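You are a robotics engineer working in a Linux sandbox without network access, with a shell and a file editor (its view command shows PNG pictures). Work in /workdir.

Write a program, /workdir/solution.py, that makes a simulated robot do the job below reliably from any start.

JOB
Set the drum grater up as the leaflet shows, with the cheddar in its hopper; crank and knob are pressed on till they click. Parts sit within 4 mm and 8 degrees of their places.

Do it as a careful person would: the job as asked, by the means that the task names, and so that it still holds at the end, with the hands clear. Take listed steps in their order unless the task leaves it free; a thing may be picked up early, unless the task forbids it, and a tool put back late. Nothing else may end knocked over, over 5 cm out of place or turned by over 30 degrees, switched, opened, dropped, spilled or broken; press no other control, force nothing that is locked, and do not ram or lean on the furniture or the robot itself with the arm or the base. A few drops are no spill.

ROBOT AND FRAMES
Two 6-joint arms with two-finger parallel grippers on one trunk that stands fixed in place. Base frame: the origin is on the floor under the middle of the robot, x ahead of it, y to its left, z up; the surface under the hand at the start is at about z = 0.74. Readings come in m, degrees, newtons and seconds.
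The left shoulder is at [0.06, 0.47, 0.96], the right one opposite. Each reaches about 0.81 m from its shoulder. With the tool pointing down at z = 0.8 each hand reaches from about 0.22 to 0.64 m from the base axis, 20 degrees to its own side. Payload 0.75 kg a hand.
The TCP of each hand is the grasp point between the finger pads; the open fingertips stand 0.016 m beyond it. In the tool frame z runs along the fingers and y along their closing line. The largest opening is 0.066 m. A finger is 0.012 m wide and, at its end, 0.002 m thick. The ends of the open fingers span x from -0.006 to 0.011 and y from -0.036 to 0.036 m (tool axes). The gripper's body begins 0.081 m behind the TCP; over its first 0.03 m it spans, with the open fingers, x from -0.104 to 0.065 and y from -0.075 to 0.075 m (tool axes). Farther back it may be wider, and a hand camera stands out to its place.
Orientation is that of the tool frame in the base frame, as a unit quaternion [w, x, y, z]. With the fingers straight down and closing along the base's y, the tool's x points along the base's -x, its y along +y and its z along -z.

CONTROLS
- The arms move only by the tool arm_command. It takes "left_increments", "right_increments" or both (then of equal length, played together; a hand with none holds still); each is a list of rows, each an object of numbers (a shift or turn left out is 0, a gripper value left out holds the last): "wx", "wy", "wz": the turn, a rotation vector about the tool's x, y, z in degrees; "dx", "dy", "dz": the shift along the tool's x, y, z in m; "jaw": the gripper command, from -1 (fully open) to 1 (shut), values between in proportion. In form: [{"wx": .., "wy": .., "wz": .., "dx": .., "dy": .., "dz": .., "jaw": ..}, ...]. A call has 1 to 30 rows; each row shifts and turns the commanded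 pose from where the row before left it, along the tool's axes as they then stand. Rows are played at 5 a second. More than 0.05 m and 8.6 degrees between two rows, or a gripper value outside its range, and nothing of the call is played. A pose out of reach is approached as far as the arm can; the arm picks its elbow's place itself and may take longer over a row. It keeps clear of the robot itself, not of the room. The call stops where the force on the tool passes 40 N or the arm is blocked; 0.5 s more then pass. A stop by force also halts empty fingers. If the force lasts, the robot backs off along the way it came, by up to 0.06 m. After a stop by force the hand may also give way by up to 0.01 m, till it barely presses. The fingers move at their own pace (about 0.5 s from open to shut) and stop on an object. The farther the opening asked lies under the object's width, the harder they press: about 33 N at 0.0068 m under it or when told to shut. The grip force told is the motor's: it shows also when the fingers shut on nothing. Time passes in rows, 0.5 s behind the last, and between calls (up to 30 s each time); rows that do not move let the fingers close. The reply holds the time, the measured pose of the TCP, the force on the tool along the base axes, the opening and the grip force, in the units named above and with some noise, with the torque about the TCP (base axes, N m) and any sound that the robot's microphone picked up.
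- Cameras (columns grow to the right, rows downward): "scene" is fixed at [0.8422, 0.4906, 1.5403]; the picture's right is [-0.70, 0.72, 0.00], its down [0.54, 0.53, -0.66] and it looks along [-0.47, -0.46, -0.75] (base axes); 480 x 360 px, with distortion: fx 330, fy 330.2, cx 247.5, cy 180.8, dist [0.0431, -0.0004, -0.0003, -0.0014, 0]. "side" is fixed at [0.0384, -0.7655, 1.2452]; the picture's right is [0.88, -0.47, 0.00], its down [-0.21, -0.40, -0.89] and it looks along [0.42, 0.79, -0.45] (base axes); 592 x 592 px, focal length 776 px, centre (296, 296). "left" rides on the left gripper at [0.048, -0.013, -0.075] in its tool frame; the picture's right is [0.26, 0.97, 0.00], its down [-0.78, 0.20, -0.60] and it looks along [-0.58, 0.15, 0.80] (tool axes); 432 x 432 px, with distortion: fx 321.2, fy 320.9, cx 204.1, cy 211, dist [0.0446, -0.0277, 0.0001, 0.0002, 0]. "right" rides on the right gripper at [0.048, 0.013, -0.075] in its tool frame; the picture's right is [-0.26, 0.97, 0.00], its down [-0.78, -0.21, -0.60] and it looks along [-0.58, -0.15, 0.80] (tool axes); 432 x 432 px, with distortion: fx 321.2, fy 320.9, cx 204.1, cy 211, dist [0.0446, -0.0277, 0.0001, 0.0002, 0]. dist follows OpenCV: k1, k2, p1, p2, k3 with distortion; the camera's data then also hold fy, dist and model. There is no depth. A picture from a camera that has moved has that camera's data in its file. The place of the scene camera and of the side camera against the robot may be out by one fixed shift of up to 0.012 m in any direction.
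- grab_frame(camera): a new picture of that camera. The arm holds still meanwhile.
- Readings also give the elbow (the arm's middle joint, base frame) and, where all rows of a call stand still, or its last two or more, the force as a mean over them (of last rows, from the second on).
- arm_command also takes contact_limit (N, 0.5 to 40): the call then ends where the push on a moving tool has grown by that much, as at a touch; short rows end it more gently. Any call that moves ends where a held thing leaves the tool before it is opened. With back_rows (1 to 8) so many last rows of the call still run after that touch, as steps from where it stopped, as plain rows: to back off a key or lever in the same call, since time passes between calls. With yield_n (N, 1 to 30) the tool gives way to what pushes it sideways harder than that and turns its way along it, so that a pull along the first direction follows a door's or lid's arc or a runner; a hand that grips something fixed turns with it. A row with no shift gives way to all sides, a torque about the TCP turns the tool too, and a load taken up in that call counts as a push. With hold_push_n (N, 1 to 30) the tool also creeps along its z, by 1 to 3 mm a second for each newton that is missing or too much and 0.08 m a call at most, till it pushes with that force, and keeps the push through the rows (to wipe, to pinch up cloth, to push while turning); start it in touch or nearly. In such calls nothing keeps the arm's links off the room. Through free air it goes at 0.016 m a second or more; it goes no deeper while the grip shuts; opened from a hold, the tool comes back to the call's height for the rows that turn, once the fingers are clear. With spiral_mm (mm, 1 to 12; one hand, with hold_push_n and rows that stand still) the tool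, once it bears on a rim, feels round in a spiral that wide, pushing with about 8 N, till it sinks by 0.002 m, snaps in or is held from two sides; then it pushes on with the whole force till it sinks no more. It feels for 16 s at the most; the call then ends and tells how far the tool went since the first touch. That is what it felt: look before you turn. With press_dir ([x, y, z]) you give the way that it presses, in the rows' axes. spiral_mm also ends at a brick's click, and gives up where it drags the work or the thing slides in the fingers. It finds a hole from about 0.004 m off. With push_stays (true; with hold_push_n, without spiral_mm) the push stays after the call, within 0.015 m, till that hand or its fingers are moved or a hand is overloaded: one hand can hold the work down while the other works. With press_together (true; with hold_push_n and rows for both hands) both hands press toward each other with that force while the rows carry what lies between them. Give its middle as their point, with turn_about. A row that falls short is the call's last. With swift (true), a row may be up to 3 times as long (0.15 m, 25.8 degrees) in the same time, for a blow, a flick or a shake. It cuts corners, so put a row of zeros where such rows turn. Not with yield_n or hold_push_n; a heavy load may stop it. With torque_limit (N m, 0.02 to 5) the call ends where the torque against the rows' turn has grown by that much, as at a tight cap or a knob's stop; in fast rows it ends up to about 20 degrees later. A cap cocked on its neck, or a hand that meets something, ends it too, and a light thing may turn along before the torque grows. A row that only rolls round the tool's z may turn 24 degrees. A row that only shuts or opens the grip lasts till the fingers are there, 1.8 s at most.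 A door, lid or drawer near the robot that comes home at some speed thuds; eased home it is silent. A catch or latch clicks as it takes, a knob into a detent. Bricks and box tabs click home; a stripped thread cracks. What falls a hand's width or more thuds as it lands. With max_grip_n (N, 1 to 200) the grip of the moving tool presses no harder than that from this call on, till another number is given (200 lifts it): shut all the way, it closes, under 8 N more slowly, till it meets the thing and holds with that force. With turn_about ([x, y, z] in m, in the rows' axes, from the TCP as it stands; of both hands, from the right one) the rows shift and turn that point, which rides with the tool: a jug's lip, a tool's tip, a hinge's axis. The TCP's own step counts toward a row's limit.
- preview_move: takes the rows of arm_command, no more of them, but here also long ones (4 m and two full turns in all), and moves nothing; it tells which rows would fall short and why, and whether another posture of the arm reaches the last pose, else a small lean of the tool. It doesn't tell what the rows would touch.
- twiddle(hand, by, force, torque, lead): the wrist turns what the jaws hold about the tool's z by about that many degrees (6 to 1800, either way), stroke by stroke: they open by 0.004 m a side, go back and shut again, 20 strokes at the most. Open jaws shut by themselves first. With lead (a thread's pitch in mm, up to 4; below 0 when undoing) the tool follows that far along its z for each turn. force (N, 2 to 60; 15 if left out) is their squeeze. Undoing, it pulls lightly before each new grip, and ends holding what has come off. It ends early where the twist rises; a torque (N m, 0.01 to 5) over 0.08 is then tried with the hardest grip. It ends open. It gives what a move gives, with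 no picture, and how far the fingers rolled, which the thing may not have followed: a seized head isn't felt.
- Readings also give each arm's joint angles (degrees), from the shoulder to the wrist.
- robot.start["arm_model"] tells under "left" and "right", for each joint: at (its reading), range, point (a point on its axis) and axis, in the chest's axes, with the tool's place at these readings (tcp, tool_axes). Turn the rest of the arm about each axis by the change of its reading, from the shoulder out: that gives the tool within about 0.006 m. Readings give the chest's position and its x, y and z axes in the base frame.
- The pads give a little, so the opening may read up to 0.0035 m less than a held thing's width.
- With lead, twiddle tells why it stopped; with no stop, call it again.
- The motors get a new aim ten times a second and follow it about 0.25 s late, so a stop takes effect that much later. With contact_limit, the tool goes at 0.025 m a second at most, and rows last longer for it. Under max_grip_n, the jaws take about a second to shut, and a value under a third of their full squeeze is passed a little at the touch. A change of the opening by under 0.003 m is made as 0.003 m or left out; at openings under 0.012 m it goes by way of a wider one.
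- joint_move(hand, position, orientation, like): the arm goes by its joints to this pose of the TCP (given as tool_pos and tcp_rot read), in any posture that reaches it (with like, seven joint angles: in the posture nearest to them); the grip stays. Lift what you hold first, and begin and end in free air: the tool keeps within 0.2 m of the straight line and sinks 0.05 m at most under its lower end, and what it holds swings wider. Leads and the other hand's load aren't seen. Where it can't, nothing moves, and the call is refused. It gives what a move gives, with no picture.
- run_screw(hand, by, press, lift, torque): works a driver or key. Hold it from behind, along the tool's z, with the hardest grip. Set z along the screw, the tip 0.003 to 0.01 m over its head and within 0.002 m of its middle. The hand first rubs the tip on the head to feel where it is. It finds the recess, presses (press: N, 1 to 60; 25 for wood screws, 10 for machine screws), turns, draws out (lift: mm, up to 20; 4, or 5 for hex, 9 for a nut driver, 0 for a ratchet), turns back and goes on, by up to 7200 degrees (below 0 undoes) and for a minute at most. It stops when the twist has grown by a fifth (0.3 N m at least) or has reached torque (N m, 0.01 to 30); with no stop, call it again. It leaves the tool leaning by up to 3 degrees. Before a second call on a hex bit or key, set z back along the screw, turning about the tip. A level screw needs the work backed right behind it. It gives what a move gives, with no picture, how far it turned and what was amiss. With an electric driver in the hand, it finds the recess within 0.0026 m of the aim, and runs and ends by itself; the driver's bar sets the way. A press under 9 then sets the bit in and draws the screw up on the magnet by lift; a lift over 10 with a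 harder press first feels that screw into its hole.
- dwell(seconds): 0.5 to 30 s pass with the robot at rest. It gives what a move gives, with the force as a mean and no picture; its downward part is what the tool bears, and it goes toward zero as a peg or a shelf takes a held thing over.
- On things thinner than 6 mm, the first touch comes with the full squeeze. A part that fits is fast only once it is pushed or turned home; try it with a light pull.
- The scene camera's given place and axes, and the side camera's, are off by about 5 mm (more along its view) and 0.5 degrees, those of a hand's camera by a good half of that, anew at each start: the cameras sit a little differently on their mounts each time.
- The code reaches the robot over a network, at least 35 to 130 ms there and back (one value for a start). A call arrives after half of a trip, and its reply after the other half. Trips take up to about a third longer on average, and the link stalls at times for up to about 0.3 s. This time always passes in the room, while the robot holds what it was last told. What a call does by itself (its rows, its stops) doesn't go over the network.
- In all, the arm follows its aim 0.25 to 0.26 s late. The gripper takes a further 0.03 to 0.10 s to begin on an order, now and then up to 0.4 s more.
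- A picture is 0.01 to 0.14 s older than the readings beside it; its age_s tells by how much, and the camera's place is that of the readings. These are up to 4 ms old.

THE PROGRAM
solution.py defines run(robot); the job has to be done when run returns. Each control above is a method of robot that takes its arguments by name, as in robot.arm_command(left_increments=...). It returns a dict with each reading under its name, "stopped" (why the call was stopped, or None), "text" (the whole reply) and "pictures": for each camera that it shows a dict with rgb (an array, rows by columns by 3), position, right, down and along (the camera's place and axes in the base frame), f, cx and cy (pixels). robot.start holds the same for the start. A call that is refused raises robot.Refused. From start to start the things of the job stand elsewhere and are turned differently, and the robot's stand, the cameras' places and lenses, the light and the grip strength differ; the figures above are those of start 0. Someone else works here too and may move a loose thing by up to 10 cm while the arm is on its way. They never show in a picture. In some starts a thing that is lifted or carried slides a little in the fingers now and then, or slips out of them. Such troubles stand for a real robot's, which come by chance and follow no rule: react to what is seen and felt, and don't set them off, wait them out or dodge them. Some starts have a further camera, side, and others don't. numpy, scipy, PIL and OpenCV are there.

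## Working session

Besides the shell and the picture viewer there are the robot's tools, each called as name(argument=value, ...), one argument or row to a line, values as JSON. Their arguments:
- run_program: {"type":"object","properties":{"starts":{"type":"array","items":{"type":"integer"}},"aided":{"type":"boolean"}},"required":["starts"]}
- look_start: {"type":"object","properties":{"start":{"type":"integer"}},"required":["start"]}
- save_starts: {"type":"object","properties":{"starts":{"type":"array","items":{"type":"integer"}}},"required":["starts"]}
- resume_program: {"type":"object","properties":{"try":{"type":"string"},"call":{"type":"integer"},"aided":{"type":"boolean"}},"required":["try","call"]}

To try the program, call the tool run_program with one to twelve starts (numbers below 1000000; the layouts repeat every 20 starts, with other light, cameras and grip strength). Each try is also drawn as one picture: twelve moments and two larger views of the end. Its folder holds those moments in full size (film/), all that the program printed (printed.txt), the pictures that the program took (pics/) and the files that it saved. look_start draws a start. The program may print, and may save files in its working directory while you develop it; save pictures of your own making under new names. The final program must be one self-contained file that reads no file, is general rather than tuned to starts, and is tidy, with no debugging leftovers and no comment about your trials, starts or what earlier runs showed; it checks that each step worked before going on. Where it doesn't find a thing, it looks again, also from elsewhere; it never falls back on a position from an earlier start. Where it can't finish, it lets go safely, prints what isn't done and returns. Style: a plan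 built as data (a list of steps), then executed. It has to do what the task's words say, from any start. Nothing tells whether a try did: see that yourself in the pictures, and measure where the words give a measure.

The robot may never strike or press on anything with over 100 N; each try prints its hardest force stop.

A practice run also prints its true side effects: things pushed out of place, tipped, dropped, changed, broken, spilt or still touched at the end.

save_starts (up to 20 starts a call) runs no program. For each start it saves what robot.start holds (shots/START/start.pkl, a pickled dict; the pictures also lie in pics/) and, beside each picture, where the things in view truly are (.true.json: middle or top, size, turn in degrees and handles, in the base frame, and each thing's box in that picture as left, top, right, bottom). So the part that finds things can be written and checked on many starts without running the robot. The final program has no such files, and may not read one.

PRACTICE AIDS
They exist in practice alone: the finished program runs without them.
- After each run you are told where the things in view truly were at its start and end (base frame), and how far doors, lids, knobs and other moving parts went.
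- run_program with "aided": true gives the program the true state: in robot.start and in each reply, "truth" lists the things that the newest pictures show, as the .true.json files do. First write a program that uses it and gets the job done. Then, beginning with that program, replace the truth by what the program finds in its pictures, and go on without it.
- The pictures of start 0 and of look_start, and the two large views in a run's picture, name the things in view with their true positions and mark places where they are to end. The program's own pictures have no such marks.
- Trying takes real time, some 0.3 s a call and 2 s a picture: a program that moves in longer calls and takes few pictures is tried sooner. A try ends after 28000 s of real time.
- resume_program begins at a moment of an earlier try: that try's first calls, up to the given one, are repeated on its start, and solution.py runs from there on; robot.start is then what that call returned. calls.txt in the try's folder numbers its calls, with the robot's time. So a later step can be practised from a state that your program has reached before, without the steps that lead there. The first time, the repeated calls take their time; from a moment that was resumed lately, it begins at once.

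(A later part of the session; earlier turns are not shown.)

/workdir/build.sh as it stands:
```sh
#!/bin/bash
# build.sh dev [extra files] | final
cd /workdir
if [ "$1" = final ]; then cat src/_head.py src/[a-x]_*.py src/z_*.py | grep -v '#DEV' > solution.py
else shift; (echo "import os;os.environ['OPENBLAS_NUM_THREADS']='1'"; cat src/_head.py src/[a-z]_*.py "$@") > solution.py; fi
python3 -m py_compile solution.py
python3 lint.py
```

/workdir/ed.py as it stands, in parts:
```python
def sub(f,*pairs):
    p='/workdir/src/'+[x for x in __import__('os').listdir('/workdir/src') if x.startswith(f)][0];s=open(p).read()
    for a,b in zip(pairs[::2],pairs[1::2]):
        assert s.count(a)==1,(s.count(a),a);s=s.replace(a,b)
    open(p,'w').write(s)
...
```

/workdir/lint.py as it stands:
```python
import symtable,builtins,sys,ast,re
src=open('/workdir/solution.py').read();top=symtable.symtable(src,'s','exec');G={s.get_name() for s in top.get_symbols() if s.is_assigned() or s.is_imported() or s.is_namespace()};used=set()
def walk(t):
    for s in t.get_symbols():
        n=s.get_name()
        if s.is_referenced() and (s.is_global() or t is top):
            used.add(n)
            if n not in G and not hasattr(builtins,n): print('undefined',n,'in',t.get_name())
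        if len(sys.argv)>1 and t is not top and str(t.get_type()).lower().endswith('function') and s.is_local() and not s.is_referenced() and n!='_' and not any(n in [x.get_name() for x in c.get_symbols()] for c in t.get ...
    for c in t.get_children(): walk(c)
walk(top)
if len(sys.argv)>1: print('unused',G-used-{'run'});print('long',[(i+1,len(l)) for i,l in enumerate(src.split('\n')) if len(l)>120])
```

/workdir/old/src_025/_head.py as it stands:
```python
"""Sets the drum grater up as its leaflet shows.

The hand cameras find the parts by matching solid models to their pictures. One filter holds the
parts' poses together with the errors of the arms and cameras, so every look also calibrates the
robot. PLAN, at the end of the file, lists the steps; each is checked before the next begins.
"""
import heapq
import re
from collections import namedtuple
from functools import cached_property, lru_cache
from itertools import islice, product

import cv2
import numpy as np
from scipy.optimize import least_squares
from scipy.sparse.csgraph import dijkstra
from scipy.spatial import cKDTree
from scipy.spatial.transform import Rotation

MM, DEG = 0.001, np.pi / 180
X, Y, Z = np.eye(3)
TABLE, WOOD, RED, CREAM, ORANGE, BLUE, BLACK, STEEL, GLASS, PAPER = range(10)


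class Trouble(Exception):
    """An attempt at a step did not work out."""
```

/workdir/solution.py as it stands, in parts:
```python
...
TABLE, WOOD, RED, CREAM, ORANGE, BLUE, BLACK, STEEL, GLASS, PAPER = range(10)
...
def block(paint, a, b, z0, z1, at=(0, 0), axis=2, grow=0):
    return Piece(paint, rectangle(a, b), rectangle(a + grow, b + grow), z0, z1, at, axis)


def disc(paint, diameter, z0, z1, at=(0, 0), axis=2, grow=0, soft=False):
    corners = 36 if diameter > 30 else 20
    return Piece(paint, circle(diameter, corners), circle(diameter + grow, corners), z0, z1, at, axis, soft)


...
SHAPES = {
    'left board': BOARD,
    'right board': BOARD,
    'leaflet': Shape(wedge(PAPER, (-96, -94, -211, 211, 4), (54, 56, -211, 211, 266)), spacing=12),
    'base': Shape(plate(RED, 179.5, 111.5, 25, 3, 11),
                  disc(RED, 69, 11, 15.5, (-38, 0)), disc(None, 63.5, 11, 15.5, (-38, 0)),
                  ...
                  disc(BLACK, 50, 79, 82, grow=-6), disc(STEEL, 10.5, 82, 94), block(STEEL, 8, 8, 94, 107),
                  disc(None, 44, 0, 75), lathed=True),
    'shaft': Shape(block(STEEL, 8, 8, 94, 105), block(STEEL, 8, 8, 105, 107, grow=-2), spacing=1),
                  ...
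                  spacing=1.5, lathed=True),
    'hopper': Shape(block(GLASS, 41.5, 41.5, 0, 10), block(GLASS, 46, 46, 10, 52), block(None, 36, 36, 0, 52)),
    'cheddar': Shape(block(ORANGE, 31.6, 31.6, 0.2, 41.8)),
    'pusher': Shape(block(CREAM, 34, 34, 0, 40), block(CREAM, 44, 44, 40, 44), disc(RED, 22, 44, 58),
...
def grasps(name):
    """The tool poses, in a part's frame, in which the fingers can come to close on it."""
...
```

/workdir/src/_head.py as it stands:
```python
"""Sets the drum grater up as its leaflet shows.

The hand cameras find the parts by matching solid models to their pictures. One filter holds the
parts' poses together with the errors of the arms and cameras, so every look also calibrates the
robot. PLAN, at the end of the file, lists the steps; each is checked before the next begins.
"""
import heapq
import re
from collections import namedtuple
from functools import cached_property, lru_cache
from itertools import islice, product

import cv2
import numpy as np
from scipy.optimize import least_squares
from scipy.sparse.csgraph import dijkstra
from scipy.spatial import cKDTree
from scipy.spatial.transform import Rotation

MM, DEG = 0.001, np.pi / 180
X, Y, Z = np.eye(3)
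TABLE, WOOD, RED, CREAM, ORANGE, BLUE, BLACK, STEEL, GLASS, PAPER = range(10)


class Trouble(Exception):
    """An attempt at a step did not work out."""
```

```bash
cd /workdir && cat src/a_geom.py | sed -n 105,298p
```

```text
ASPECTS = sphere(200)


# ---------------------------------------------------------------- solid models

class Piece:
    """A convex solid lofted between two outlines (mm) along an axis; paint None cuts it away."""

    def __init__(self, paint, low, high, z0, z1, at=(0, 0), axis=2, soft=False):
        def lift(outline, z):
            flat = np.column_stack([outline + at, np.full(len(outline), z)])
            return np.roll(flat, (axis + 1) % 3, axis=1) * MM

        self.paint, self.soft = paint, soft
        self.low, self.high = lift(low, z0), lift(high, z1)
        self.sides = unit(np.cross(np.roll(self.low, -1, 0) - self.low, self.high - self.low))
        up = np.eye(3)[axis]
        self.normals = np.vstack([self.sides, -up, up])
        self.offsets = np.r_[(self.sides * self.low).sum(1), -z0 * MM, z1 * MM]


def rectangle(a, b):
    return np.array([[a, b], [-a, b], [-a, -b], [a, -b]]) / 2


def circle(diameter, corners=36):
    a = (np.arange(corners) + 0.5) * 2 * np.pi / corners
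    return np.column_stack([np.cos(a), np.sin(a)]) * diameter / (1 + np.cos(np.pi / corners))


def block(paint, a, b, z0, z1, at=(0, 0), axis=2, grow=0):
    return Piece(paint, rectangle(a, b), rectangle(a + grow, b + grow), z0, z1, at, axis)


def disc(paint, diameter, z0, z1, at=(0, 0), axis=2, grow=0, soft=False):
    corners = 36 if diameter > 30 else 20
    return Piece(paint, circle(diameter, corners), circle(diameter + grow, corners), z0, z1, at, axis, soft)


def plate(paint, a, b, radius, z0, z1):
    """A slab with round corners and soft edges, which show only in its outline."""
    middles = np.repeat(rectangle(a - 2 * radius, b - 2 * radius), 5, axis=0)
    angles = np.radians(np.repeat(np.arange(4) * 90, 5) + np.tile(np.linspace(0, 90, 5), 4))
    outline = middles + radius * np.column_stack([np.cos(angles), np.sin(angles)])
    return Piece(paint, outline, outline, z0, z1, soft=True)


def wedge(paint, low, high):
    """A solid between two rectangles, each given as x0, x1, y0, y1, z."""
    ends = [np.array([[x1, y1], [x0, y1], [x0, y0], [x1, y0]], float) for x0, x1, y0, y1, _ in (low, high)]
    return Piece(paint, *ends, low[4], high[4])


class Shape:
    """Pieces added and cut in their order, with sample points on the edges and on the surface."""

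    def __init__(self, *pieces, spacing=2.5, lathed=False):
        self.pieces, self.spacing, self.lathed = pieces, spacing * MM, lathed
        self.normals = np.vstack([p.normals for p in pieces]).astype(np.float32)
        self.offsets = np.concatenate([p.offsets for p in pieces]).astype(np.float32)
        self.starts = np.cumsum([0] + [len(p.offsets) for p in pieces[:-1]])
        self.paints = np.array([-1 if p.paint is None else p.paint for p in pieces])
        self.corners = np.vstack([np.vstack([p.low, p.high]) for p in pieces if p.paint is not None])
        self.middle = (self.corners.min(0) + self.corners.max(0)) / 2
        self.radius = np.linalg.norm(self.corners - self.middle, axis=1).max()
        self._sample_edges()
        self._sample_skin()

    def _depths(self, points):
        heights = self.normals @ np.asarray(points, np.float32).T - self.offsets[:, None]
        return np.array([rows.max(0) for rows in np.split(heights, self.starts[1:])])

    def _paint_of(self, within):
        paint = np.full(within.shape[1:], -1)
        for k, colour in enumerate(self.paints):
            paint[within[k]] = colour
        return paint

    def paint_at(self, points):
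        """The paint of the solid at each point, -1 in the air."""
        return self._paint_of(self._depths(points) < 0)

    def distance(self, points):
        """A lower bound of each point's distance from the solid, negative inside."""
        out = np.full(len(points), np.inf)
        for depth, colour in zip(self._depths(points), self.paints):
            out = np.minimum(out, depth) if colour >= 0 else np.maximum(out, -depth)
        return out

    def cast(self, eye, rays, reach=9.0):
        """The distance at which each ray meets the solid (9 where it does not), and the paint there."""
        ahead = rays @ (self.middle - eye)
        near = (np.sum((self.middle - eye) ** 2) - ahead ** 2 < self.radius ** 2) & (ahead - self.radius < reach)
        distance, paint = np.full(len(rays), 9.0), np.full(len(rays), -1)
        if near.any():
            slope = self.normals @ rays[near].T.astype(np.float32) + np.float32(1e-12)
            t = (self.offsets - self.normals @ eye.astype(np.float32))[:, None] / slope
            enter = np.array([r.max(0) for r in np.split(np.where(slope < 0, t, 0), self.starts[1:])])
            leave = np.array([r.min(0) for r in np.split(np.where(slope > 0, t, 9), self.starts[1:])])
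            probe = np.where(self.paints[:, None] >= 0, enter, leave) + 5e-5
            paints = self._paint_of((probe > enter[:, None]) & (probe < leave[:, None]))
            probe[paints < 0] = 9
            distance[near], paint[near] = probe.min(0), paints[probe.argmin(0), np.arange(near.sum())]
        return distance, paint

    def hides(self, eye, points):
        """Whether the solid lies between the eye and each point."""
        length = np.linalg.norm(points - eye, axis=1)
        return self.cast(eye, (points - eye) / length[:, None], length)[0] < length - 0.8 * MM

    def _sample_edges(self):
        rows, lines = [], 0
        for piece in self.pieces:
            is_round = len(piece.low) > 8
            for ring, cap in zip((piece.low, piece.high), piece.normals[-2:]):
                for a, b, side in zip(ring, np.roll(ring, -1, 0), piece.sides):
                    rows.append((a, b, lines, side * piece.soft, cap * piece.soft))
                    lines += not is_round
                lines += 1
            for a, b, before, after in zip(piece.low, piece.high, np.roll(piece.sides, 1, 0), piece.sides):
                rows.append((a, b, lines, before * is_round, after * is_round))
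                lines += 1
        a, b, line, before, after = (np.array(column) for column in zip(*rows))
        counts = np.maximum(1, np.round(np.linalg.norm(b - a, axis=1) / self.spacing)).astype(int)
        row = np.repeat(np.arange(len(a)), counts)
        share = np.concatenate([(np.arange(n) + 0.5) / n for n in counts])
        points, along = a[row] + (b - a)[row] * share[:, None], unit(b - a)[row]
        # A ring of probes round each sample tells whether the finished solid has an edge there.
        u = unit(np.cross(along, np.eye(3)[np.abs(along).argmin(1)]))
        angles = (np.arange(24) + 0.5) * np.pi / 12
        spokes = u[:, None] * np.cos(angles)[:, None] + np.cross(along, u)[:, None] * np.sin(angles)[:, None]
        paint = np.stack([self.paint_at(points + 0.2 * MM * spokes[:, k]) for k in range(24)], 1)
        filled = paint >= 0
        index = np.arange(len(points))
        first = (filled & ~np.roll(filled, 1, 1)).argmax(1)
        last = (filled & ~np.roll(filled, -1, 1)).argmax(1)
        amount, smooth = filled.sum(1), before[row].any(1)
        gentle = (before * after).sum(1)[row] > 0.5
        crease = (np.abs(amount - 12) > 1) | (paint[index, first] != paint[index, last])
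        keep = (amount > 1) & (amount < 23) & np.where(gentle, np.abs(amount - 12) <= 2, crease)
        twins = cKDTree(np.c_[points, np.abs(along) * 0.01]).query_pairs(0.3 * MM, output_type='ndarray')
        keep[twins[keep[twins[:, 0]], 1]] = False
        self.edge, self.along, self.line = points[keep], along[keep], line[row][keep]
        self.outward = -unit((spokes * filled[..., None]).sum(1))[keep]
        self.before, self.after, self.smooth = before[row][keep], after[row][keep], smooth[keep]
        self.src = (row[keep], share[keep])  #DEV

    def _sample_skin(self):
        rng = np.random.default_rng(0)
        points, normals = [], []
        for piece in self.pieces:
            a, b = piece.low, piece.high
            c, d = np.roll(a, -1, 0), np.roll(b, -1, 0)
            faces = [(a, c, d, piece.sides), (a, d, b, piece.sides),
                     (a, c, a * 0 + a.mean(0), a * 0 + piece.normals[-2]),
                     (b, d, b * 0 + b.mean(0), b * 0 + piece.normals[-1])]
            p, q, r, n = (np.vstack(column) for column in zip(*faces))
            area = np.linalg.norm(np.cross(q - p, r - p), axis=1) / 2
            pick = rng.choice(len(area), int(area.sum() / (1.6 * self.spacing) ** 2) + 1, p=area / area.sum())
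            w = rng.dirichlet(np.ones(3), len(pick))
            points.append(p[pick] * w[:, :1] + q[pick] * w[:, 1:2] + r[pick] * w[:, 2:])
            normals.append(n[pick] * (-1 if piece.paint is None else 1))
        points, normals = np.vstack(points), np.vstack(normals)
        paint = self.paint_at(points - 0.1 * MM * normals)
        keep = rng.permutation(np.flatnonzero((paint >= 0) & (self.paint_at(points + 0.1 * MM * normals) < 0)))
        self.skin, self.skin_normal, self.skin_paint = points[keep], normals[keep], paint[keep]

    def edges_from(self, eye):
        """Indices of the edge samples that show from the eye; glass hides none."""
        rays = self.edge - eye
        turning = (rays * self.before).sum(1) * (rays * self.after).sum(1) < 0
        index = np.flatnonzero(~self.smooth | turning)
        if self.paints[0] == GLASS:
            return index
        return index[~self.hides(eye, self.edge[index] + 0.25 * MM * self.outward[index])]

    @cached_property
    def aspects(self):
        """For each of ASPECTS, a fixed number of the edge and surface samples that show from there."""
        def evenly(index, weight, n):
            total = np.cumsum(weight)
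            return index[np.searchsorted(total, (np.arange(n) + 0.5) / n * total[-1])]

        edges, skins = [], []
        for way in ASPECTS:
            eye = self.middle + way * (0.22 + self.radius)
            index = self.edges_from(eye)
            edges.append(evenly(index, np.sqrt(1.001 - (self.along[index] @ way) ** 2), 64))
            index = np.flatnonzero(self.skin_normal[:400] @ way > 0)
            hidden = self.hides(eye, self.skin[index] + 0.25 * MM * self.skin_normal[index])
            skins.append(evenly(index, self.skin_normal[index] @ way * (1.001 - hidden), 32))
        return np.array(edges), np.array(skins)
```

```bash
cd /workdir && cat src/j_see.py src/k_hand.py
```

```text
# ---------------------------------------------------------------- looking about

# Postures from which each hand's camera covers its half of the table.
SURVEY = {
    'right': [(60, 7, 79, 0, 84, 40), (28, 18, 61, 12, 100, -47), (21, 38, 39, 1, 113, -120), (-5, 15, 69, 7, 106, -90),
              (30, -24, 107, 5, 89, 25)],
    'left': [(54, -5, 92, 2, 81, 35), (20, 12, 70, 13, 98, -55), (14, 32, 49, 1, 109, -127), (-14, 17, 67, 7, 107, -98),
             (14, -28, 110, 8, 91, 10)],
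}
IN_PLANE = spread((1, 1, 0), (0, 0, 1))


def fair(name, match):
    """Whether the edges of a thing match a picture as they do where it truly is."""
    return match > (0.33 if name == 'hopper' else 0.48)


def survey(rig):
    """Looks the table over with both hands, calibrates the arms and finds everything on it."""
    belief, views = rig.belief, []
    rig.follow('left', [HOME])
    for side, postures in SURVEY.items():
        for q in np.radians(postures):
            rig.follow(side, [q])
            views.append(rig.look(side))
        rig.follow(side, [HOME])
        rig.arms[side].gain = np.median([view.gain for view in views if view.side == side], 0)
    refine(belief, views, SIDES, (12, 6, 3, 1.5), learn=False)
    find_slabs(belief, views)
    refine(belief, views, [*SLABS, *SIDES], (2, 1), learn=False)
    find_leaflet(belief, views)
    find_table(belief, views)
    for name in RESTS:
        if find_part(belief, views, name) < 0.42:
            belief.drop(name)
            rig.doubtful.add(name)
    refine(belief, views, [*SLABS, *SIDES, *RESTS])
    for name in set(RESTS) - rig.doubtful:
        belief.loosen(name, spread(1, 2))
    if 'drum' in belief:
        belief.cradle = middle('drum', belief.pose('drum'))[:2]
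    DEV['W'] = align(belief, DEV['truth']) if DEV['truth'] else np.eye(4)  #DEV
    say('survey', rig.doubtful, dev_err(belief, RESTS))  #DEV


def take_bearings(rig, views, without=()):
    """Fixes the cameras against the things that still are where they were; notes those that are gone."""
    belief = rig.belief
    names = [name for name in (*belief.things, *SIDES) if name not in ('leaflet', *without, *rig.doubtful)]
    trial = belief.copy()
    PRIOR[0] = belief.copy()  #DEV
    fits = refine(trial, views, names, (5, 2.5, 1.5, 1))
    misfits = [name for name, (match, size) in fits.items() if size and not fair(name, match) and name not in SIDES]
    say('  bearings', ' '.join(f'{n}:{m:.2f}/{s:.0f}' for n, (m, s) in fits.items() if s))  #DEV
    if misfits:
        refine(belief, views, set(names) - set(misfits), (5, 2.5, 1.5, 1))
    else:
        belief.value, belief.cov = trial.value, trial.cov
    rig.doubtful |= {name for name in misfits if not fair(name, 1.6 * fits[name][0]) and fits[name][1] > 12}


def track(rig, views, name, sigma, flips=()):
    """Follows a thing that may have moved by sigma, or may lie turned by one of the flips; tells whether it is seen."""
    belief = rig.belief
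    T, centre = belief.pose(name), belief.pose(name) @ shift(*SHAPES[name].middle)
    trial = belief.copy()
    match, size = refine(trial, views, [name], (4, 2, 1))[name]
    if size < 4:
        return False
    search = Search(belief, views, name)
    found = search.near(T, belief.doubt(name, views[-1].camera, centre) + np.diag(sigma ** 2))[1]
    poses = [found] + [U @ about(SHAPES[name].middle, R) for U in (found, trial.pose(name)) for R in flips]
    rival = belief.copy()
    rival_match = choose(rival, views, name, poses, np.minimum(sigma, spread(3, 4)), belief.parent[name])
    scores = search.rate(np.array([trial.pose(name), rival.pose(name)]), 1)
    say(f'  track {name} {match:.2f}/{size:.0f} rival {rival_match:.2f}', scores, delta(trial.pose(name), T) / spread(1, 1), np.array(offset(name, trial.pose(name), rival.pose(name))) * (1000, 1))  #DEV
    distance, angle = offset(name, trial.pose(name), rival.pose(name))
    if rival_match - match + (scores[1] - scores[0]) * (distance > 5 * MM or angle > 10) > 0.08:
        trial, (match, size) = rival, refine(rival, views, [name], (1.5, 1))[name]
    if fair(name, match):
        belief.names, belief.value, belief.cov = trial.names, trial.value, trial.cov
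        rig.doubtful.discard(name)
    return fair(name, match)


def seated(belief, name):
    return name in SEATS and belief.parent.get(name) == SEATS[name].on


def shaken(belief, name, share=0.6):
    """A part of the grater and all below it may have shifted in their seats."""
    for part in belief.lineage(name):
        if part == 'base' or seated(belief, part):
            belief.loosen(part, share * (SEATS[part].play if part in SEATS else IN_PLANE))


def observe(rig, sides, names=(), sigma=spread(2, 3)):
    """Looks with some hands at some things; returns those that are not seen near where they are believed to be."""
    views = [rig.look(side) for side in sides]
    riders = [name for name in rig.belief.things if set(rig.belief.lineage(name)) & set(names)]
    take_bearings(rig, views, riders)
    lost = [name for name in names if not track(rig, views, name, sigma)]
    dev_views(rig.belief, views, 'obs_' + '_'.join(names))  #DEV
    say(' observe', DEV['calls'], list(sides), 'lost', lost, dev_err(rig.belief, [SEATS[n].on for n in names if n in SEATS] + list(names)))  #DEV
    return lost


def look_at(rig, points, distance, views=(), without=(), **wishes):
    """Looks at some points with an empty hand, from another side than earlier views."""
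    eyes = [rig.belief.pose(view.camera, view.stances)[:3, 3] for view in views]
    sides = [side for side in SIDES if not rig.belief.load(side)]
    side = aim(rig, sides, points, distance, eyes, without=(*without, *(sides if len(sides) == 2 else ())), **wishes)
    if not side:
        raise Trouble('there is no place to look from')
    return rig.look(side)


def sight_shaft(rig):
    """The drum's turn about its axis shows only at the square end of its shaft."""
    belief, T = rig.belief, rig.belief.pose('drum')
    views = [look_at(rig, apply(T, SHAPES['shaft'].corners[4:] + MM * Z), 0.11, rise=20, prefer=[T[:3, 2]])]
    take_bearings(rig, views)
    T, trial = belief.pose('drum'), belief.copy()
    trial.drop('drum')
    choose(trial, views, 'shaft', [T @ pose(rot(2, angle)) for angle in range(-40, 50, 10)], spread(0.5, (0.3, 0.3, 6)))
    belief.relabel('drum', pose(hinge(2, delta(inv(T) @ trial.pose('shaft'), np.eye(4))[5])))
    dev_views(belief, views, 'shaft')  #DEV
    say(' shaft', DEV['calls'], dev_roll(belief))  #DEV


def examine(rig, name):
    """Looks closely from two sides at the place where a part is believed to be; tells whether it is there."""
    belief, views = rig.belief, []
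    T = belief.pose(name)
    for rise in (35, 50):
        views.append(look_at(rig, apply(T, SHAPES[name].skin[:12]), 0.12 + SHAPES[name].radius, views, [name],
                             rise=rise, prefer=[T[:3, 2], -T[:3, 2]] if name == 'knob' and not views else None))
    take_bearings(rig, views, [name])
    flips = {'bowl': [], 'cheddar': [], 'barrel': [rot(2, 180)],
             'hopper': [UPTURNED] + [rot(axis, angle) for axis in (0, 1) for angle in (90, -90)]}.get(name, [UPTURNED])
    seen = track(rig, views, name, spread(3, 6), flips)
    if not seen and not seated(belief, name):
        near = np.linalg.norm(TABLE_AREA - middle(name, T)[:2], axis=1) < 0.05
        seen = find_part(belief, views, name, TABLE_AREA[near]) > 0.4 and track(rig, views, name, spread(3, 6), flips)
    if seen:
        ground(belief, name)
    dev_views(belief, views, 'examine_' + name)  #DEV
    say(' examine', DEV['calls'], name, seen, dev_err(belief, [name]))  #DEV
    if seen and name == 'drum' and not seated(belief, name):
        sight_shaft(rig)
    return seen


def locate(rig, name):
    """Makes sure of a loose part's pose; one that is not where it was is looked for nearby, then all over the table."""
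    belief = rig.belief
    last = middle(name, belief.pose(name)) if name in belief else None
    if name not in rig.doubtful and examine(rig, name):
        return
    for nearby in (True, False, False)[last is None:]:
        belief.drop(name)
        rig.doubtful.add(name)
        views, area = [], TABLE_AREA
        if nearby:
            area = area[np.linalg.norm(area - last[:2], axis=1) < 0.16]
            for rise in (80, 55, 55):
                views.append(look_at(rig, np.array([[*last[:2], 0.78]]), 0.3, views, rise=rise))
        else:
            for side, postures in SURVEY.items():
                for q in np.radians(postures):
                    if Room(belief, side, [OTHER[side]]).margin_at(q, OPEN) > 0.02:
                        travel(rig, side, q, OPEN)
                        views.append(rig.look(side))
        take_bearings(rig, views)
        for _ in range(2 if nearby else 4):
            if find_part(belief, views, name, area) > 0.15:
                area = area[np.linalg.norm(area - middle(name, belief.pose(name))[:2], axis=1) > 0.04]
                if examine(rig, name):
                    return
    belief.drop(name)
    raise Trouble(f'the {name} is nowhere in sight')


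def find_slab(rig, name):
    """Looks down on the base or a board, which may have been moved."""
    belief, views = rig.belief, []
    for distance, rise, size in ((0.24, 65, 6), (0.33, 80, 50), (0.33, 55, 70)):
        views.append(look_at(rig, apply(belief.pose(name), SHAPES[name].skin[:12]), distance, views, [name], rise=rise))
        take_bearings(rig, views[-1:], [other for other in belief.things if name in belief.lineage(other)])
        if track(rig, views, name, spread((size, size, 0.1), (0.02, 0.02, min(size, 20)))):
            dev_views(belief, views, name)  #DEV
            say(' slab', dev_err(belief, [name]))  #DEV
            return
    raise Trouble(f'the {name} is not in sight')


# ---------------------------------------------------------------- handling

GRIP_FORCE = {'cheddar': 5}


def tool_for(belief, name, T):
    """The tool's pose that puts a held part at T."""
    return T @ inv(belief.value[name])


def draw_back(rig, side):
    rig.slide(side, rig.belief.pose(side) @ shift(0, 0, -BACK_OFF))


def back_off(rig, side, width):
    """Opens the fingers a little wider than a thing is, and draws them back."""
    rig.grip(side, opening(width))
    draw_back(rig, side)


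def reach(rig, side, name, grasp):
    """Brings the open fingers round a thing, looking at it once more on the way."""
    belief = rig.belief
    planned = belief.pose(name) @ grasp.tool
    travel(rig, side, belief.joints_for(side, planned @ shift(0, 0, -BACK_OFF)), opening(grasp.width))
    lost = observe(rig, [side], [] if seated(belief, name) else [name], spread(2, 3) if name in RESTS else 2 * IN_PLANE)
    belief.relabel(name, min(twins(name, 1), key=lambda twin: apart(belief.pose(name) @ twin @ grasp.tool, planned)[1]))
    tool = belief.pose(name) @ grasp.tool
    if lost or apart(tool, planned)[0] > 0.012:
        rig.doubtful.add(name)
        raise Trouble(f'the {name} is no longer where it was')
    rig.slide(side, tool @ shift(0, 0, -0.025))
    rig.slide(side, tool)
    rig.steer(side, tool, tool @ shift(*TIP), spread(1.3, 1.5), 4)


def seize(rig, side, name, grasp):
    reach(rig, side, name, grasp)
    rig.grip(side, 0, GRIP_FORCE.get(name, 200))
    say(' gripped', name, rig.arms[side].gap, grasp.width, DEV['grip'][side])  #DEV
    if not max(grasp.width - 4.5 * MM, 1.2 * MM) < rig.arms[side].gap < grasp.width + 2.5 * MM:
        back_off(rig, side, max(grasp.width, rig.arms[side].gap))
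        rig.belief.missed.append((name, grasp.width))
        raise Trouble(f'the fingers missed the {name}')


def pick(rig, name, move):
    """Takes a part up and sees how it lies between the fingers."""
    belief, side, grasp = rig.belief, move.side, move.grasp
    belief.relabel(name, move.start)
    seize(rig, side, name, grasp)
    # Closing centres the part between the fingers and squares it to them.
    belief.hang(name, side)
    tip, rig.grasps[side] = belief.pose(side) @ shift(*TIP), grasp
    off = delta(inv(tip) @ belief.pose(name) @ grasp.tool @ shift(*TIP), np.eye(4)) * (1, 0, 1, 0, 1, 0)
    belief.value[name] = shift(*TIP) @ nudged(np.eye(4), off) @ shift(*-TIP) @ inv(grasp.tool)
    belief.loosen(name, spread((1.2, 0.6, 1.2), (1.5, 3, 1.5)), tip)
    rig.slide(side, moved(belief.pose(side), way_out(belief, name, belief.pose(name))))
    check_hold(rig, name, [side])


def has_slipped(rig, side):
    """Whether a hand has lost its load, which is then taken to lie somewhere below."""
    belief, name = rig.belief, rig.belief.load(side)
    if rig.arms[side].gap > 1.2 * MM:
        return False
    belief.hang(name, None)
    T = belief.pose(name)
    belief.value[name] = moved(T, Z * (BOARD_TOP - apply(T, SHAPES[name].corners)[:, 2].min()))
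    rig.doubtful.add(name)
    return True


def check_hold(rig, name, sides):
    """Looks at a held part, which may have slid in the fingers or out of them; tells whether it is seen."""
    belief, side = rig.belief, rig.belief.carrier(name)
    if has_slipped(rig, side):
        raise Trouble(f'the {name} has slipped out of the fingers')
    belief.loosen(name, spread((0.6, 0.15, 0.6), (0.3, 1, 0.3)), belief.pose(side) @ shift(*TIP))
    return not observe(rig, sides, [name]) or not observe(rig, sides, [name], spread(6, 12))


def release(rig, name, parent):
    belief, side = rig.belief, rig.belief.carrier(name)
    rig.relax(side)
    belief.hang(name, parent)
    belief.loosen(name, spread(1.2, 2))
    back_off(rig, side, rig.arms[side].gap + 2 * MM)


def advance(rig, name, goal, out, beyond):
    """Leads a held part toward a goal and a little beyond; returns how far short of the goal it has stayed."""
    belief, side = rig.belief, rig.belief.carrier(name)
    arm, path = rig.arms[side], rig.line(side, tool_for(belief, name, moved(goal, -out * beyond)))
    rig.send({side: arm.orders(paced(side, [arm.q, *path], 0.04))})
    miss = delta(belief.pose(name), goal)
    say('   advance', name, beyond, np.r_[miss[:3] @ goal[:3, :3], miss[3:] @ goal[:3, :3]] / spread(1, 1), arm.force)  #DEV
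    return miss[:3] @ out


def set_down(rig, name, goal):
    belief, side = rig.belief, rig.belief.carrier(name)
    travel(rig, side, belief.joints_for(side, tool_for(belief, name, moved(goal, LIFT * Z))))
    check_hold(rig, name, [side])
    rig.slide(side, tool_for(belief, name, moved(goal, 0.008 * Z)))
    for beyond in (2 * MM, 5 * MM):
        if advance(rig, name, goal, Z, beyond) < 0.7 * MM:
            break
    release(rig, name, None)


def put_aside(rig, name):
    """Sets a held or loose part down at a free spot."""
    belief = rig.belief
    if not belief.carrier(name):
        locate(rig, name)
        pick(rig, name, plan_move(belief, name, []))
    set_down(rig, name, plan_move(belief, name, [], held=rig.grasps[belief.carrier(name)]).end)
```

```bash
cd /workdir && cat ed.py && python3 - <<'E'
from ed import *
sub('b_',"disc(None, 44, 0, 75), lathed=True),","disc(None, 44, 0, 75), disc(None, 43, -20, 70), lathed=True),")
sub('b_',"block(GLASS, 46, 46, 10, 52), block(None, 36, 36, 0, 52)),","block(GLASS, 46, 46, 10, 52),\n                    block(None, 36, 36, 0, 52), block(None, 35, 35, -20, 72)),")
E
./build.sh dev && python3 - <<'E'
import solution as S, collections
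for n in ('hopper','drum'):
    print(n, collections.Counter((round(g.width*1000,1),g.cost) for g in S.grasps(n)), len(S.SHAPES[n].edge))
E
```

```text
def sub(f,*pairs):
    p='/workdir/src/'+[x for x in __import__('os').listdir('/workdir/src') if x.startswith(f)][0];s=open(p).read()
    for a,b in zip(pairs[::2],pairs[1::2]):
        assert s.count(a)==1,(s.count(a),a);s=s.replace(a,b)
    open(p,'w').write(s)
def cut(f,a,b,new):
    p='/workdir/src/'+[x for x in __import__('os').listdir('/workdir/src') if x.startswith(f)][0];s=open(p).read()
    i=s.index(a);j=s.index(b,i+1) if b else len(s);open(p,'w').write(s[:i]+new+s[j:])
hopper Counter({(46.0, 1): 72, (46.0, 0): 36, (5.0, 2): 12}) 560
drum Counter({(50.0, 0.3): 34, (58.0, 0): 30, (7.0, 2): 8}) 3064
```

run_program(
  starts=[1,2,5,7,13,19],
  aided=true,
)

```text
start 1: the program ran to its end; ended at 717 s after 367 calls; force stops 0; side effects: none; picture: runs/027_start1/film.png
truly, at the start (base frame, m): grater base middle [0.488, 0.068, 0.757], turned -25.0 degrees; grater post middle [0.596, -0.075, 0.76], turned -12.0 degrees; grater barrel middle [0.394, 0.267, 0.798], turned 104.0 degrees; grating drum middle [0.411, 0.404, 0.779], turned 74.0 degrees; grater hopper middle [0.556, -0.202, 0.778], turned 104.0 degrees; cheddar block middle [0.393, -0.275, 0.773], turned -96.0 degrees; grater pusher middle [0.452, -0.268, 0.782], turned -98.0 degrees; small blue bowl middle [0.545, 0.315, 0.775], turned -143.0 degrees; grater crank middle [0.392, -0.125, 0.764], turned 3.0 degrees; grater knob middle [0.383, -0.207, 0.764], turned 3.0 degrees; prep board middle [0.45, -0.212, 0.746], turned -87.0 degrees; prep board middle [0.453, 0.342, 0.75], turned -106.0 degrees; grater leaflet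 middle [0.725, 0.055, 0.873], turned -90.0 degrees
truly, at the end (base frame, m): grater base middle [0.385, 0.028, 0.757], turned -91.0 degrees; grater post middle [0.385, -0.012, 0.791], turned 89.0 degrees; grater barrel middle [0.385, -0.016, 0.86], turned -91.0 degrees; grating drum middle [0.385, -0.015, 0.863], turned -1.0 degrees; grater hopper middle [0.556, -0.202, 0.778], turned 104.0 degrees; cheddar block middle [0.393, -0.275, 0.773], turned -96.0 degrees; grater pusher middle [0.452, -0.268, 0.782], turned -98.0 degrees; small blue bowl middle [0.386, 0.065, 0.775], turned 178.0 degrees; grater crank middle [0.387, -0.07, 0.832], turned -1.0 degrees; grater knob middle [0.389, -0.083, 0.801], turned 15.0 degrees; prep board middle [0.453, 0.342, 0.75], turned -106.0 degrees; prep board middle [0.449, -0.212, 0.746], turned -87.0 degrees
Trouble: there is no way to get at the crank
Trouble: there is no way to get at the crank
Trouble: there is no way to get at the crank
Trouble: there is no way to get at the crank
Trouble: there is no way to get at the crank
Trouble: there is no way to get at the crank
Not done: press the knob on till it clicks; set the hopper in the barrel; put the cheddar into the hopper; set the pusher on the cheddar

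start 2: the program ran to its end; ended at 899 s after 443 calls; force stops 0; side effects: none; picture: runs/027_start2/film.png
truly, at the start (base frame, m): grater base middle [0.464, 0.001, 0.757], turned 114.0 degrees; grater post middle [0.329, -0.398, 0.791], turned 10.0 degrees; grater barrel middle [0.408, 0.212, 0.798], turned -22.0 degrees; grating drum middle [0.364, 0.353, 0.779], turned 84.0 degrees; grater hopper middle [0.489, -0.289, 0.778], turned -16.0 degrees; cheddar block middle [0.559, -0.359, 0.756], turned -96.0 degrees; grater pusher middle [0.405, -0.313, 0.782], turned -164.0 degrees; small blue bowl middle [0.479, 0.356, 0.775], turned -96.0 degrees; grater crank middle [0.329, -0.191, 0.764], turned 7.0 degrees; grater knob middle [0.326, -0.274, 0.764], turned 7.0 degrees; prep board middle [0.392, -0.275, 0.746], turned -83.0 degrees; grater leaflet middle [0.666, -0.041, 0.873], turned -89.0 degrees; prep board middle [0.417, 0.3, 0.75], turned -96.0 degrees
truly, at the end (base frame, m): grater base middle [0.388, 0.025, 0.757], turned -93.0 degrees; grater post middle [0.386, -0.015, 0.791], turned -94.0 degrees; grater barrel middle [0.386, -0.019, 0.86], turned -94.0 degrees; grating drum middle [0.386, -0.018, 0.863], turned 176.0 degrees; grater hopper middle [0.387, -0.015, 0.922], turned -94.0 degrees; cheddar block middle [0.388, -0.013, 0.909], turned 85.0 degrees; grater pusher middle [0.386, -0.015, 0.96], turned 85.0 degrees; small blue bowl middle [0.39, 0.062, 0.775], turned 44.0 degrees; grater crank middle [0.379, -0.073, 0.832], turned 176.0 degrees; grater knob middle [0.374, -0.084, 0.802], turned -5.0 degrees; prep board middle [0.417, 0.3, 0.75], turned -96.0 degrees; prep board middle [0.392, -0.275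, 0.746], turned -83.0 degrees
Trouble: the arm stopped: stopped in row 3 (left hand): the held thing left the tool; the commanded pose is now the measured one
The grater is set up.

start 5: the program ran to its end; ended at 650 s after 347 calls; force stops 0; side effects: none; picture: runs/027_start5/film.png
truly, at the start (base frame, m): grater base middle [0.506, 0.056, 0.757], turned -89.0 degrees; grater post middle [0.478, -0.121, 0.791], turned -80.0 degrees; grater barrel middle [0.442, 0.279, 0.798], turned 105.0 degrees; grating drum middle [0.421, 0.427, 0.779], turned 76.0 degrees; grater hopper middle [0.588, -0.227, 0.771], turned 60.0 degrees; cheddar block middle [0.355, -0.284, 0.773], turned 162.0 degrees; grater pusher middle [0.523, -0.303, 0.782], turned -52.0 degrees; small blue bowl middle [0.552, 0.239, 0.775], turned -108.0 degrees; grater crank middle [0.382, -0.137, 0.764], turned 4.0 degrees; grater knob middle [0.375, -0.219, 0.764], turned 4.0 degrees; prep board middle [0.441, -0.223, 0.746], turned -86.0 degrees; prep board middle [0.466, 0.366, 0.75], turned -104.0 degrees; grater leaflet middle [0.724, 0.055, 0.873], turned -90.0 degrees
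truly, at the end (base frame, m): grater base middle [0.393, 0.028, 0.757], turned -95.0 degrees; grater post middle [0.39, -0.012, 0.791], turned -5.0 degrees; grater barrel middle [0.39, -0.016, 0.86], turned -95.0 degrees; grating drum middle [0.39, -0.015, 0.863], turned -4.0 degrees; grater hopper middle [0.588, -0.227, 0.771], turned 60.0 degrees; cheddar block middle [0.355, -0.284, 0.773], turned 162.0 degrees; grater pusher middle [0.524, -0.303, 0.782], turned -52.0 degrees; small blue bowl middle [0.397, 0.065, 0.775], turned -162.0 degrees; grater crank middle [0.386, -0.07, 0.832], turned -4.0 degrees; grater knob middle [0.386, -0.084, 0.801], turned 7.0 degrees; prep board middle [0.466, 0.366, 0.75], turned -104.0 degrees; prep board middle [0.441, -0.223, 0.746], turned -86.0 degrees
Trouble: the barrel has shifted in the fingers
Trouble: the grater is no longer as it was
Trouble: there is no way to get at the crank
Trouble: there is no way to get at the crank
Trouble: there is no way to get at the crank
Trouble: there is no way to get at the crank
Trouble: there is no way to get at the crank
Trouble: there is no way to get at the crank
Not done: press the knob on till it clicks; set the hopper in the barrel; put the cheddar into the hopper; set the pusher on the cheddar

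start 7: the program ran to its end; ended at 900 s after 434 calls; force stops 0; side effects: none; picture: runs/027_start7/film.png
truly, at the start (base frame, m): grater base middle [0.427, 0.137, 0.757], turned -46.0 degrees; grater post middle [0.483, -0.042, 0.791], turned -22.0 degrees; grater barrel middle [0.489, 0.332, 0.798], turned 101.0 degrees; grating drum middle [0.345, 0.467, 0.779], turned 87.0 degrees; grater hopper middle [0.414, -0.125, 0.778], turned -119.0 degrees; cheddar block middle [0.319, -0.22, 0.773], turned 49.0 degrees; grater pusher middle [0.57, -0.207, 0.761], turned 51.0 degrees; small blue bowl middle [0.512, 0.502, 0.775], turned 13.0 degrees; grater crank middle [0.346, -0.027, 0.764], turned 0.0 degrees; grater knob middle [0.333, -0.109, 0.764], turned 0.0 degrees; prep board middle [0.399, -0.117, 0.746], turned -90.0 degrees; prep board middle [0.401, 0.416, 0.75], turned -93.0 degrees; grater leaflet middle [0.671, 0.088, 0.873], turned -87.0 degrees
truly, at the end (base frame, m): grater base middle [0.389, 0.133, 0.757], turned -82.0 degrees; grater post middle [0.394, 0.093, 0.791], turned -83.0 degrees; grater barrel middle [0.395, 0.09, 0.86], turned -82.0 degrees; grating drum middle [0.395, 0.089, 0.863], turned -173.0 degrees; grater hopper middle [0.395, 0.094, 0.922], turned 8.0 degrees; cheddar block middle [0.396, 0.092, 0.909], turned 8.0 degrees; grater pusher middle [0.396, 0.093, 0.96], turned -172.0 degrees; small blue bowl middle [0.384, 0.169, 0.775], turned 154.0 degrees; grater crank middle [0.402, 0.034, 0.832], turned -174.0 degrees; grater knob middle [0.403, 0.023, 0.801], turned 8.0 degrees; prep board middle [0.401, 0.416, 0.75], turned -93.0 degrees
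Trouble: no clear way was found
The grater is set up.

start 13: the program ran to its end; ended at 876 s after 410 calls; force stops 0; side effects: none; picture: runs/027_start13/film.png
truly, at the start (base frame, m): grater base middle [0.458, 0.113, 0.757], turned -95.0 degrees; grater post middle [0.538, 0.004, 0.756], turned -128.0 degrees; grater barrel middle [0.378, 0.312, 0.798], turned -73.0 degrees; grating drum middle [0.296, 0.426, 0.779], turned 90.0 degrees; grater hopper middle [0.403, -0.162, 0.778], turned 126.0 degrees; cheddar block middle [0.306, -0.233, 0.773], turned -7.0 degrees; grater pusher middle [0.465, -0.259, 0.782], turned -90.0 degrees; small blue bowl middle [0.428, 0.495, 0.775], turned -27.0 degrees; grater crank middle [0.346, -0.077, 0.764], turned 0.0 degrees; grater knob middle [0.333, -0.159, 0.764], turned 0.0 degrees; prep board middle [0.399, -0.167, 0.746], turned -90.0 degrees; prep board middle [0.354, 0.378, 0.75], turned -90.0 degrees
truly, at the end (base frame, m): grater base middle [0.378, 0.079, 0.757], turned -97.0 degrees; grater post middle [0.374, 0.04, 0.791], turned -96.0 degrees; grater barrel middle [0.374, 0.036, 0.86], turned -97.0 degrees; grating drum middle [0.373, 0.036, 0.863], turned 34.0 degrees; grater hopper middle [0.374, 0.04, 0.922], turned -97.0 degrees; cheddar block middle [0.372, 0.038, 0.909], turned 173.0 degrees; grater pusher middle [0.373, 0.039, 0.96], turned 84.0 degrees; small blue bowl middle [0.383, 0.116, 0.775], turned 71.0 degrees; grater crank middle [0.367, -0.019, 0.832], turned 2.0 degrees; grater knob middle [0.366, -0.031, 0.801], turned -4.0 degrees; prep board middle [0.353, 0.378, 0.75], turned -90.0 degrees
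Trouble: the base is no longer where it was
The grater is set up.

start 19: the program ran to its end; ended at 940 s after 456 calls; force stops 0; side effects: none; picture: runs/027_start19/film.png
truly, at the start (base frame, m): grater base middle [0.431, 0.091, 0.757], turned -93.0 degrees; grater post middle [0.451, -0.093, 0.791], turned 50.0 degrees; grater barrel middle [0.331, 0.278, 0.798], turned 35.0 degrees; grating drum middle [0.308, 0.429, 0.779], turned 82.0 degrees; grater hopper middle [0.583, -0.19, 0.763], turned 89.0 degrees; cheddar block middle [0.315, -0.271, 0.773], turned -70.0 degrees; grater pusher middle [0.431, -0.242, 0.782], turned -75.0 degrees; small blue bowl middle [0.455, 0.411, 0.775], turned -120.0 degrees; grater crank middle [0.339, -0.086, 0.764], turned 3.0 degrees; grater knob middle [0.33, -0.168, 0.764], turned 3.0 degrees; prep board middle [0.396, -0.173, 0.746], turned -87.0 degrees; prep board middle [0.359, 0.374, 0.75], turned -98.0 degrees; grater leaflet middle [0.674, 0.054, 0.873], turned -89.0 degrees
truly, at the end (base frame, m): grater base middle [0.386, 0.077, 0.757], turned -92.0 degrees; grater post middle [0.384, 0.037, 0.791], turned 87.0 degrees; grater barrel middle [0.384, 0.033, 0.86], turned -93.0 degrees; grating drum middle [0.384, 0.034, 0.863], turned -3.0 degrees; grater hopper middle [0.385, 0.038, 0.922], turned 177.0 degrees; cheddar block middle [0.383, 0.037, 0.909], turned 177.0 degrees; grater pusher middle [0.385, 0.038, 0.96], turned 87.0 degrees; small blue bowl middle [0.388, 0.114, 0.775], turned 27.0 degrees; grater crank middle [0.385, -0.022, 0.832], turned -3.0 degrees; grater knob middle [0.388, -0.034, 0.802], turned -5.0 degrees; prep board middle [0.359, 0.374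, 0.75], turned -98.0 degrees
The grater is set up.
```

```bash
cd /workdir && cp -r src old/src_027 && for s in 1 2 5 7 13 19; do echo "--- $s"; grep -e SCORE -e MISS -e TROUBLE -e VISE -e SLID -e 'handiest crank' -e snap runs/027_start$s/log.txt | cut -c1-260; done
```

```text
--- 1
MISS post 1
MISS drum 1
SLID crank [-0.38  0.21  1.09 -1.11 -1.41  0.29]
handiest crank ((1.1941189766924767), 'right') [ 0.03  0.94 -0.35]
  !! 317 None heard: snap
SLID knob [ 0.18 -0.33  1.63  0.66  1.93 -0.17]
TROUBLE 356 there is no way to get at the crank
TROUBLE 357 there is no way to get at the crank
TROUBLE 358 there is no way to get at the crank
TROUBLE 359 there is no way to get at the crank
TROUBLE 360 there is no way to get at the crank
TROUBLE 361 there is no way to get at the crank
SCORE base -91.0 bowl 1,0,0 | post -0,1,0 y0 | barrel -0,1,0 y0 | drum -2,1,-1 | crank -2,4,-1 | knob -1,6,-1 t92 | hopper 187,175,-144 y15 | cheddar 263,13,-136 y-5 | pusher 255,72,-178 y-7 roll ((5.1), 5) {'crank'}
--- 2
TROUBLE 57 the arm stopped: stopped in row 3 (left hand): the held thing left the tool; the commanded pose is now the measured one
SLID crank [ 0.57 -0.79  2.02 -0.57 -2.56 -0.77]
handiest crank ((1.039417555405696), 'right') [ 0.05  0.98 -0.21]
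  !! 306 None heard: snap
SLID knob [ 0.09  0.24  2.18 -0.35  2.04  0.09]
handiest crank ((0.938741218773423), 'right') [ 0.91 -0.07 -0.4 ]
  !! 346 None heard: snap
VISE {'knob', 'crank'} 0.0421 0.045180961438967555 33.1
SCORE base -93.0 bowl 1,0,0 | post 0,0,0 y-1 | barrel 0,0,0 y-1 | drum -1,0,-1 | crank -1,-4,-1 | knob -2,-8,0 | hopper -0,1,0 y-1 | cheddar -2,2,0 y-2 | pusher 0,0,-0 y-2 roll ((-5.8), 7) {'knob', 'crank'}
--- 5
TROUBLE 128 the barrel has shifted in the fingers
TROUBLE 185 the grater is no longer as it was
SLID crank [ 0.73  0.9   2.    0.48 -1.74  0.27]
handiest crank ((1.0356046016702198), 'right') [ 0.09  0.93 -0.37]
  !! 297 None heard: snap
SLID knob [ 0.06  0.09  3.04 -0.08  3.24 -0.25]
TROUBLE 336 there is no way to get at the crank
TROUBLE 337 there is no way to get at the crank
TROUBLE 338 there is no way to get at the crank
TROUBLE 339 there is no way to get at the crank
TROUBLE 340 there is no way to get at the crank
TROUBLE 341 there is no way to get at the crank
SCORE base -95.0 bowl 1,1,0 | post 0,0,0 y0 | barrel 0,1,0 y0 | drum -1,1,-1 | crank -2,2,-1 | knob 1,3,-1 t94 | hopper 197,216,-151 y-25 t19 | cheddar 274,-11,-136 y-13 | pusher 278,159,-178 y43 roll ((2.2), 2) {'crank'}
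--- 7
TROUBLE 90 no clear way was found
SLID crank [ 1.39  0.99  0.29  0.72 -2.56  0.2 ]
handiest crank ((1.4526560361471141), 'right') [-0.12  0.97 -0.22]
  !! 296 None heard: snap
SLID knob [0.   0.05 3.47 0.1  3.41 0.13]
handiest crank ((1.2836139103881192), 'right') [ 0.91  0.14 -0.39]
  !! 342 None heard: snap
VISE {'crank', 'knob'} 0.0421 0.046471733356331646 31.0
SCORE base -82.0 bowl 2,0,0 | post 0,-1,0 y-1 | barrel -1,-0,0 y0 | drum -0,-0,-1 | crank 0,-1,-1 | knob -1,-1,-1 | hopper -1,1,0 y0 | cheddar 2,1,0 y0 | pusher 1,1,-0 y0 roll ((-1.5), 2) {'crank', 'knob'}
--- 13
TROUBLE 25 the base is no longer where it was
SLID crank [-1.1   0.63 -0.04  1.25  0.11 -0.24]
handiest crank ((1.4411735852808008), 'right') [ 0.16  0.93 -0.32]
  !! 267 None heard: snap
SLID knob [ 0.51 -0.03  1.84  1.03  2.2   0.01]
handiest crank ((1.5970704086509193), 'right') [ 0.92 -0.11 -0.36]
  !! 310 None heard: snap
VISE {'crank', 'knob'} 0.0422 0.045 33.1
SCORE base -97.0 bowl 1,0,0 | post -1,1,0 y1 | barrel -1,1,0 y0 | drum -1,0,-1 | crank -1,1,-1 | knob -1,1,-1 | hopper -1,1,0 y0 | cheddar 1,-1,0 y0 | pusher 0,-0,-0 y1 roll ((0.3), 0) {'crank', 'knob'}
--- 19
MISS crank 1
MISS crank 1
MISS crank 1
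MISS crank 1
MISS crank 1
SLID crank [-0.09  0.51  1.03 -1.43 -0.97  0.98]
handiest crank ((0.9833647349594796), 'right') [-0.05  0.98 -0.19]
  !! 300 None heard: snap
SLID knob [ 0.11 -0.71  1.51 -0.88  1.91  0.03]
handiest crank ((1.7675888909804502), 'right') [ 0.88  0.01 -0.48]
  !! 348 None heard: snap
VISE {'knob', 'crank'} 0.0423 0.045 33.3
SCORE base -92.0 bowl 1,1,0 | post 0,-1,0 y-1 | barrel 0,-0,0 y-1 | drum -1,-0,-1 | crank -1,2,-1 | knob -1,6,0 | hopper -1,0,0 y-1 | cheddar 0,-2,0 y-1 | pusher -1,0,-0 y-1 roll ((6.3), 8) {'knob', 'crank'}
```

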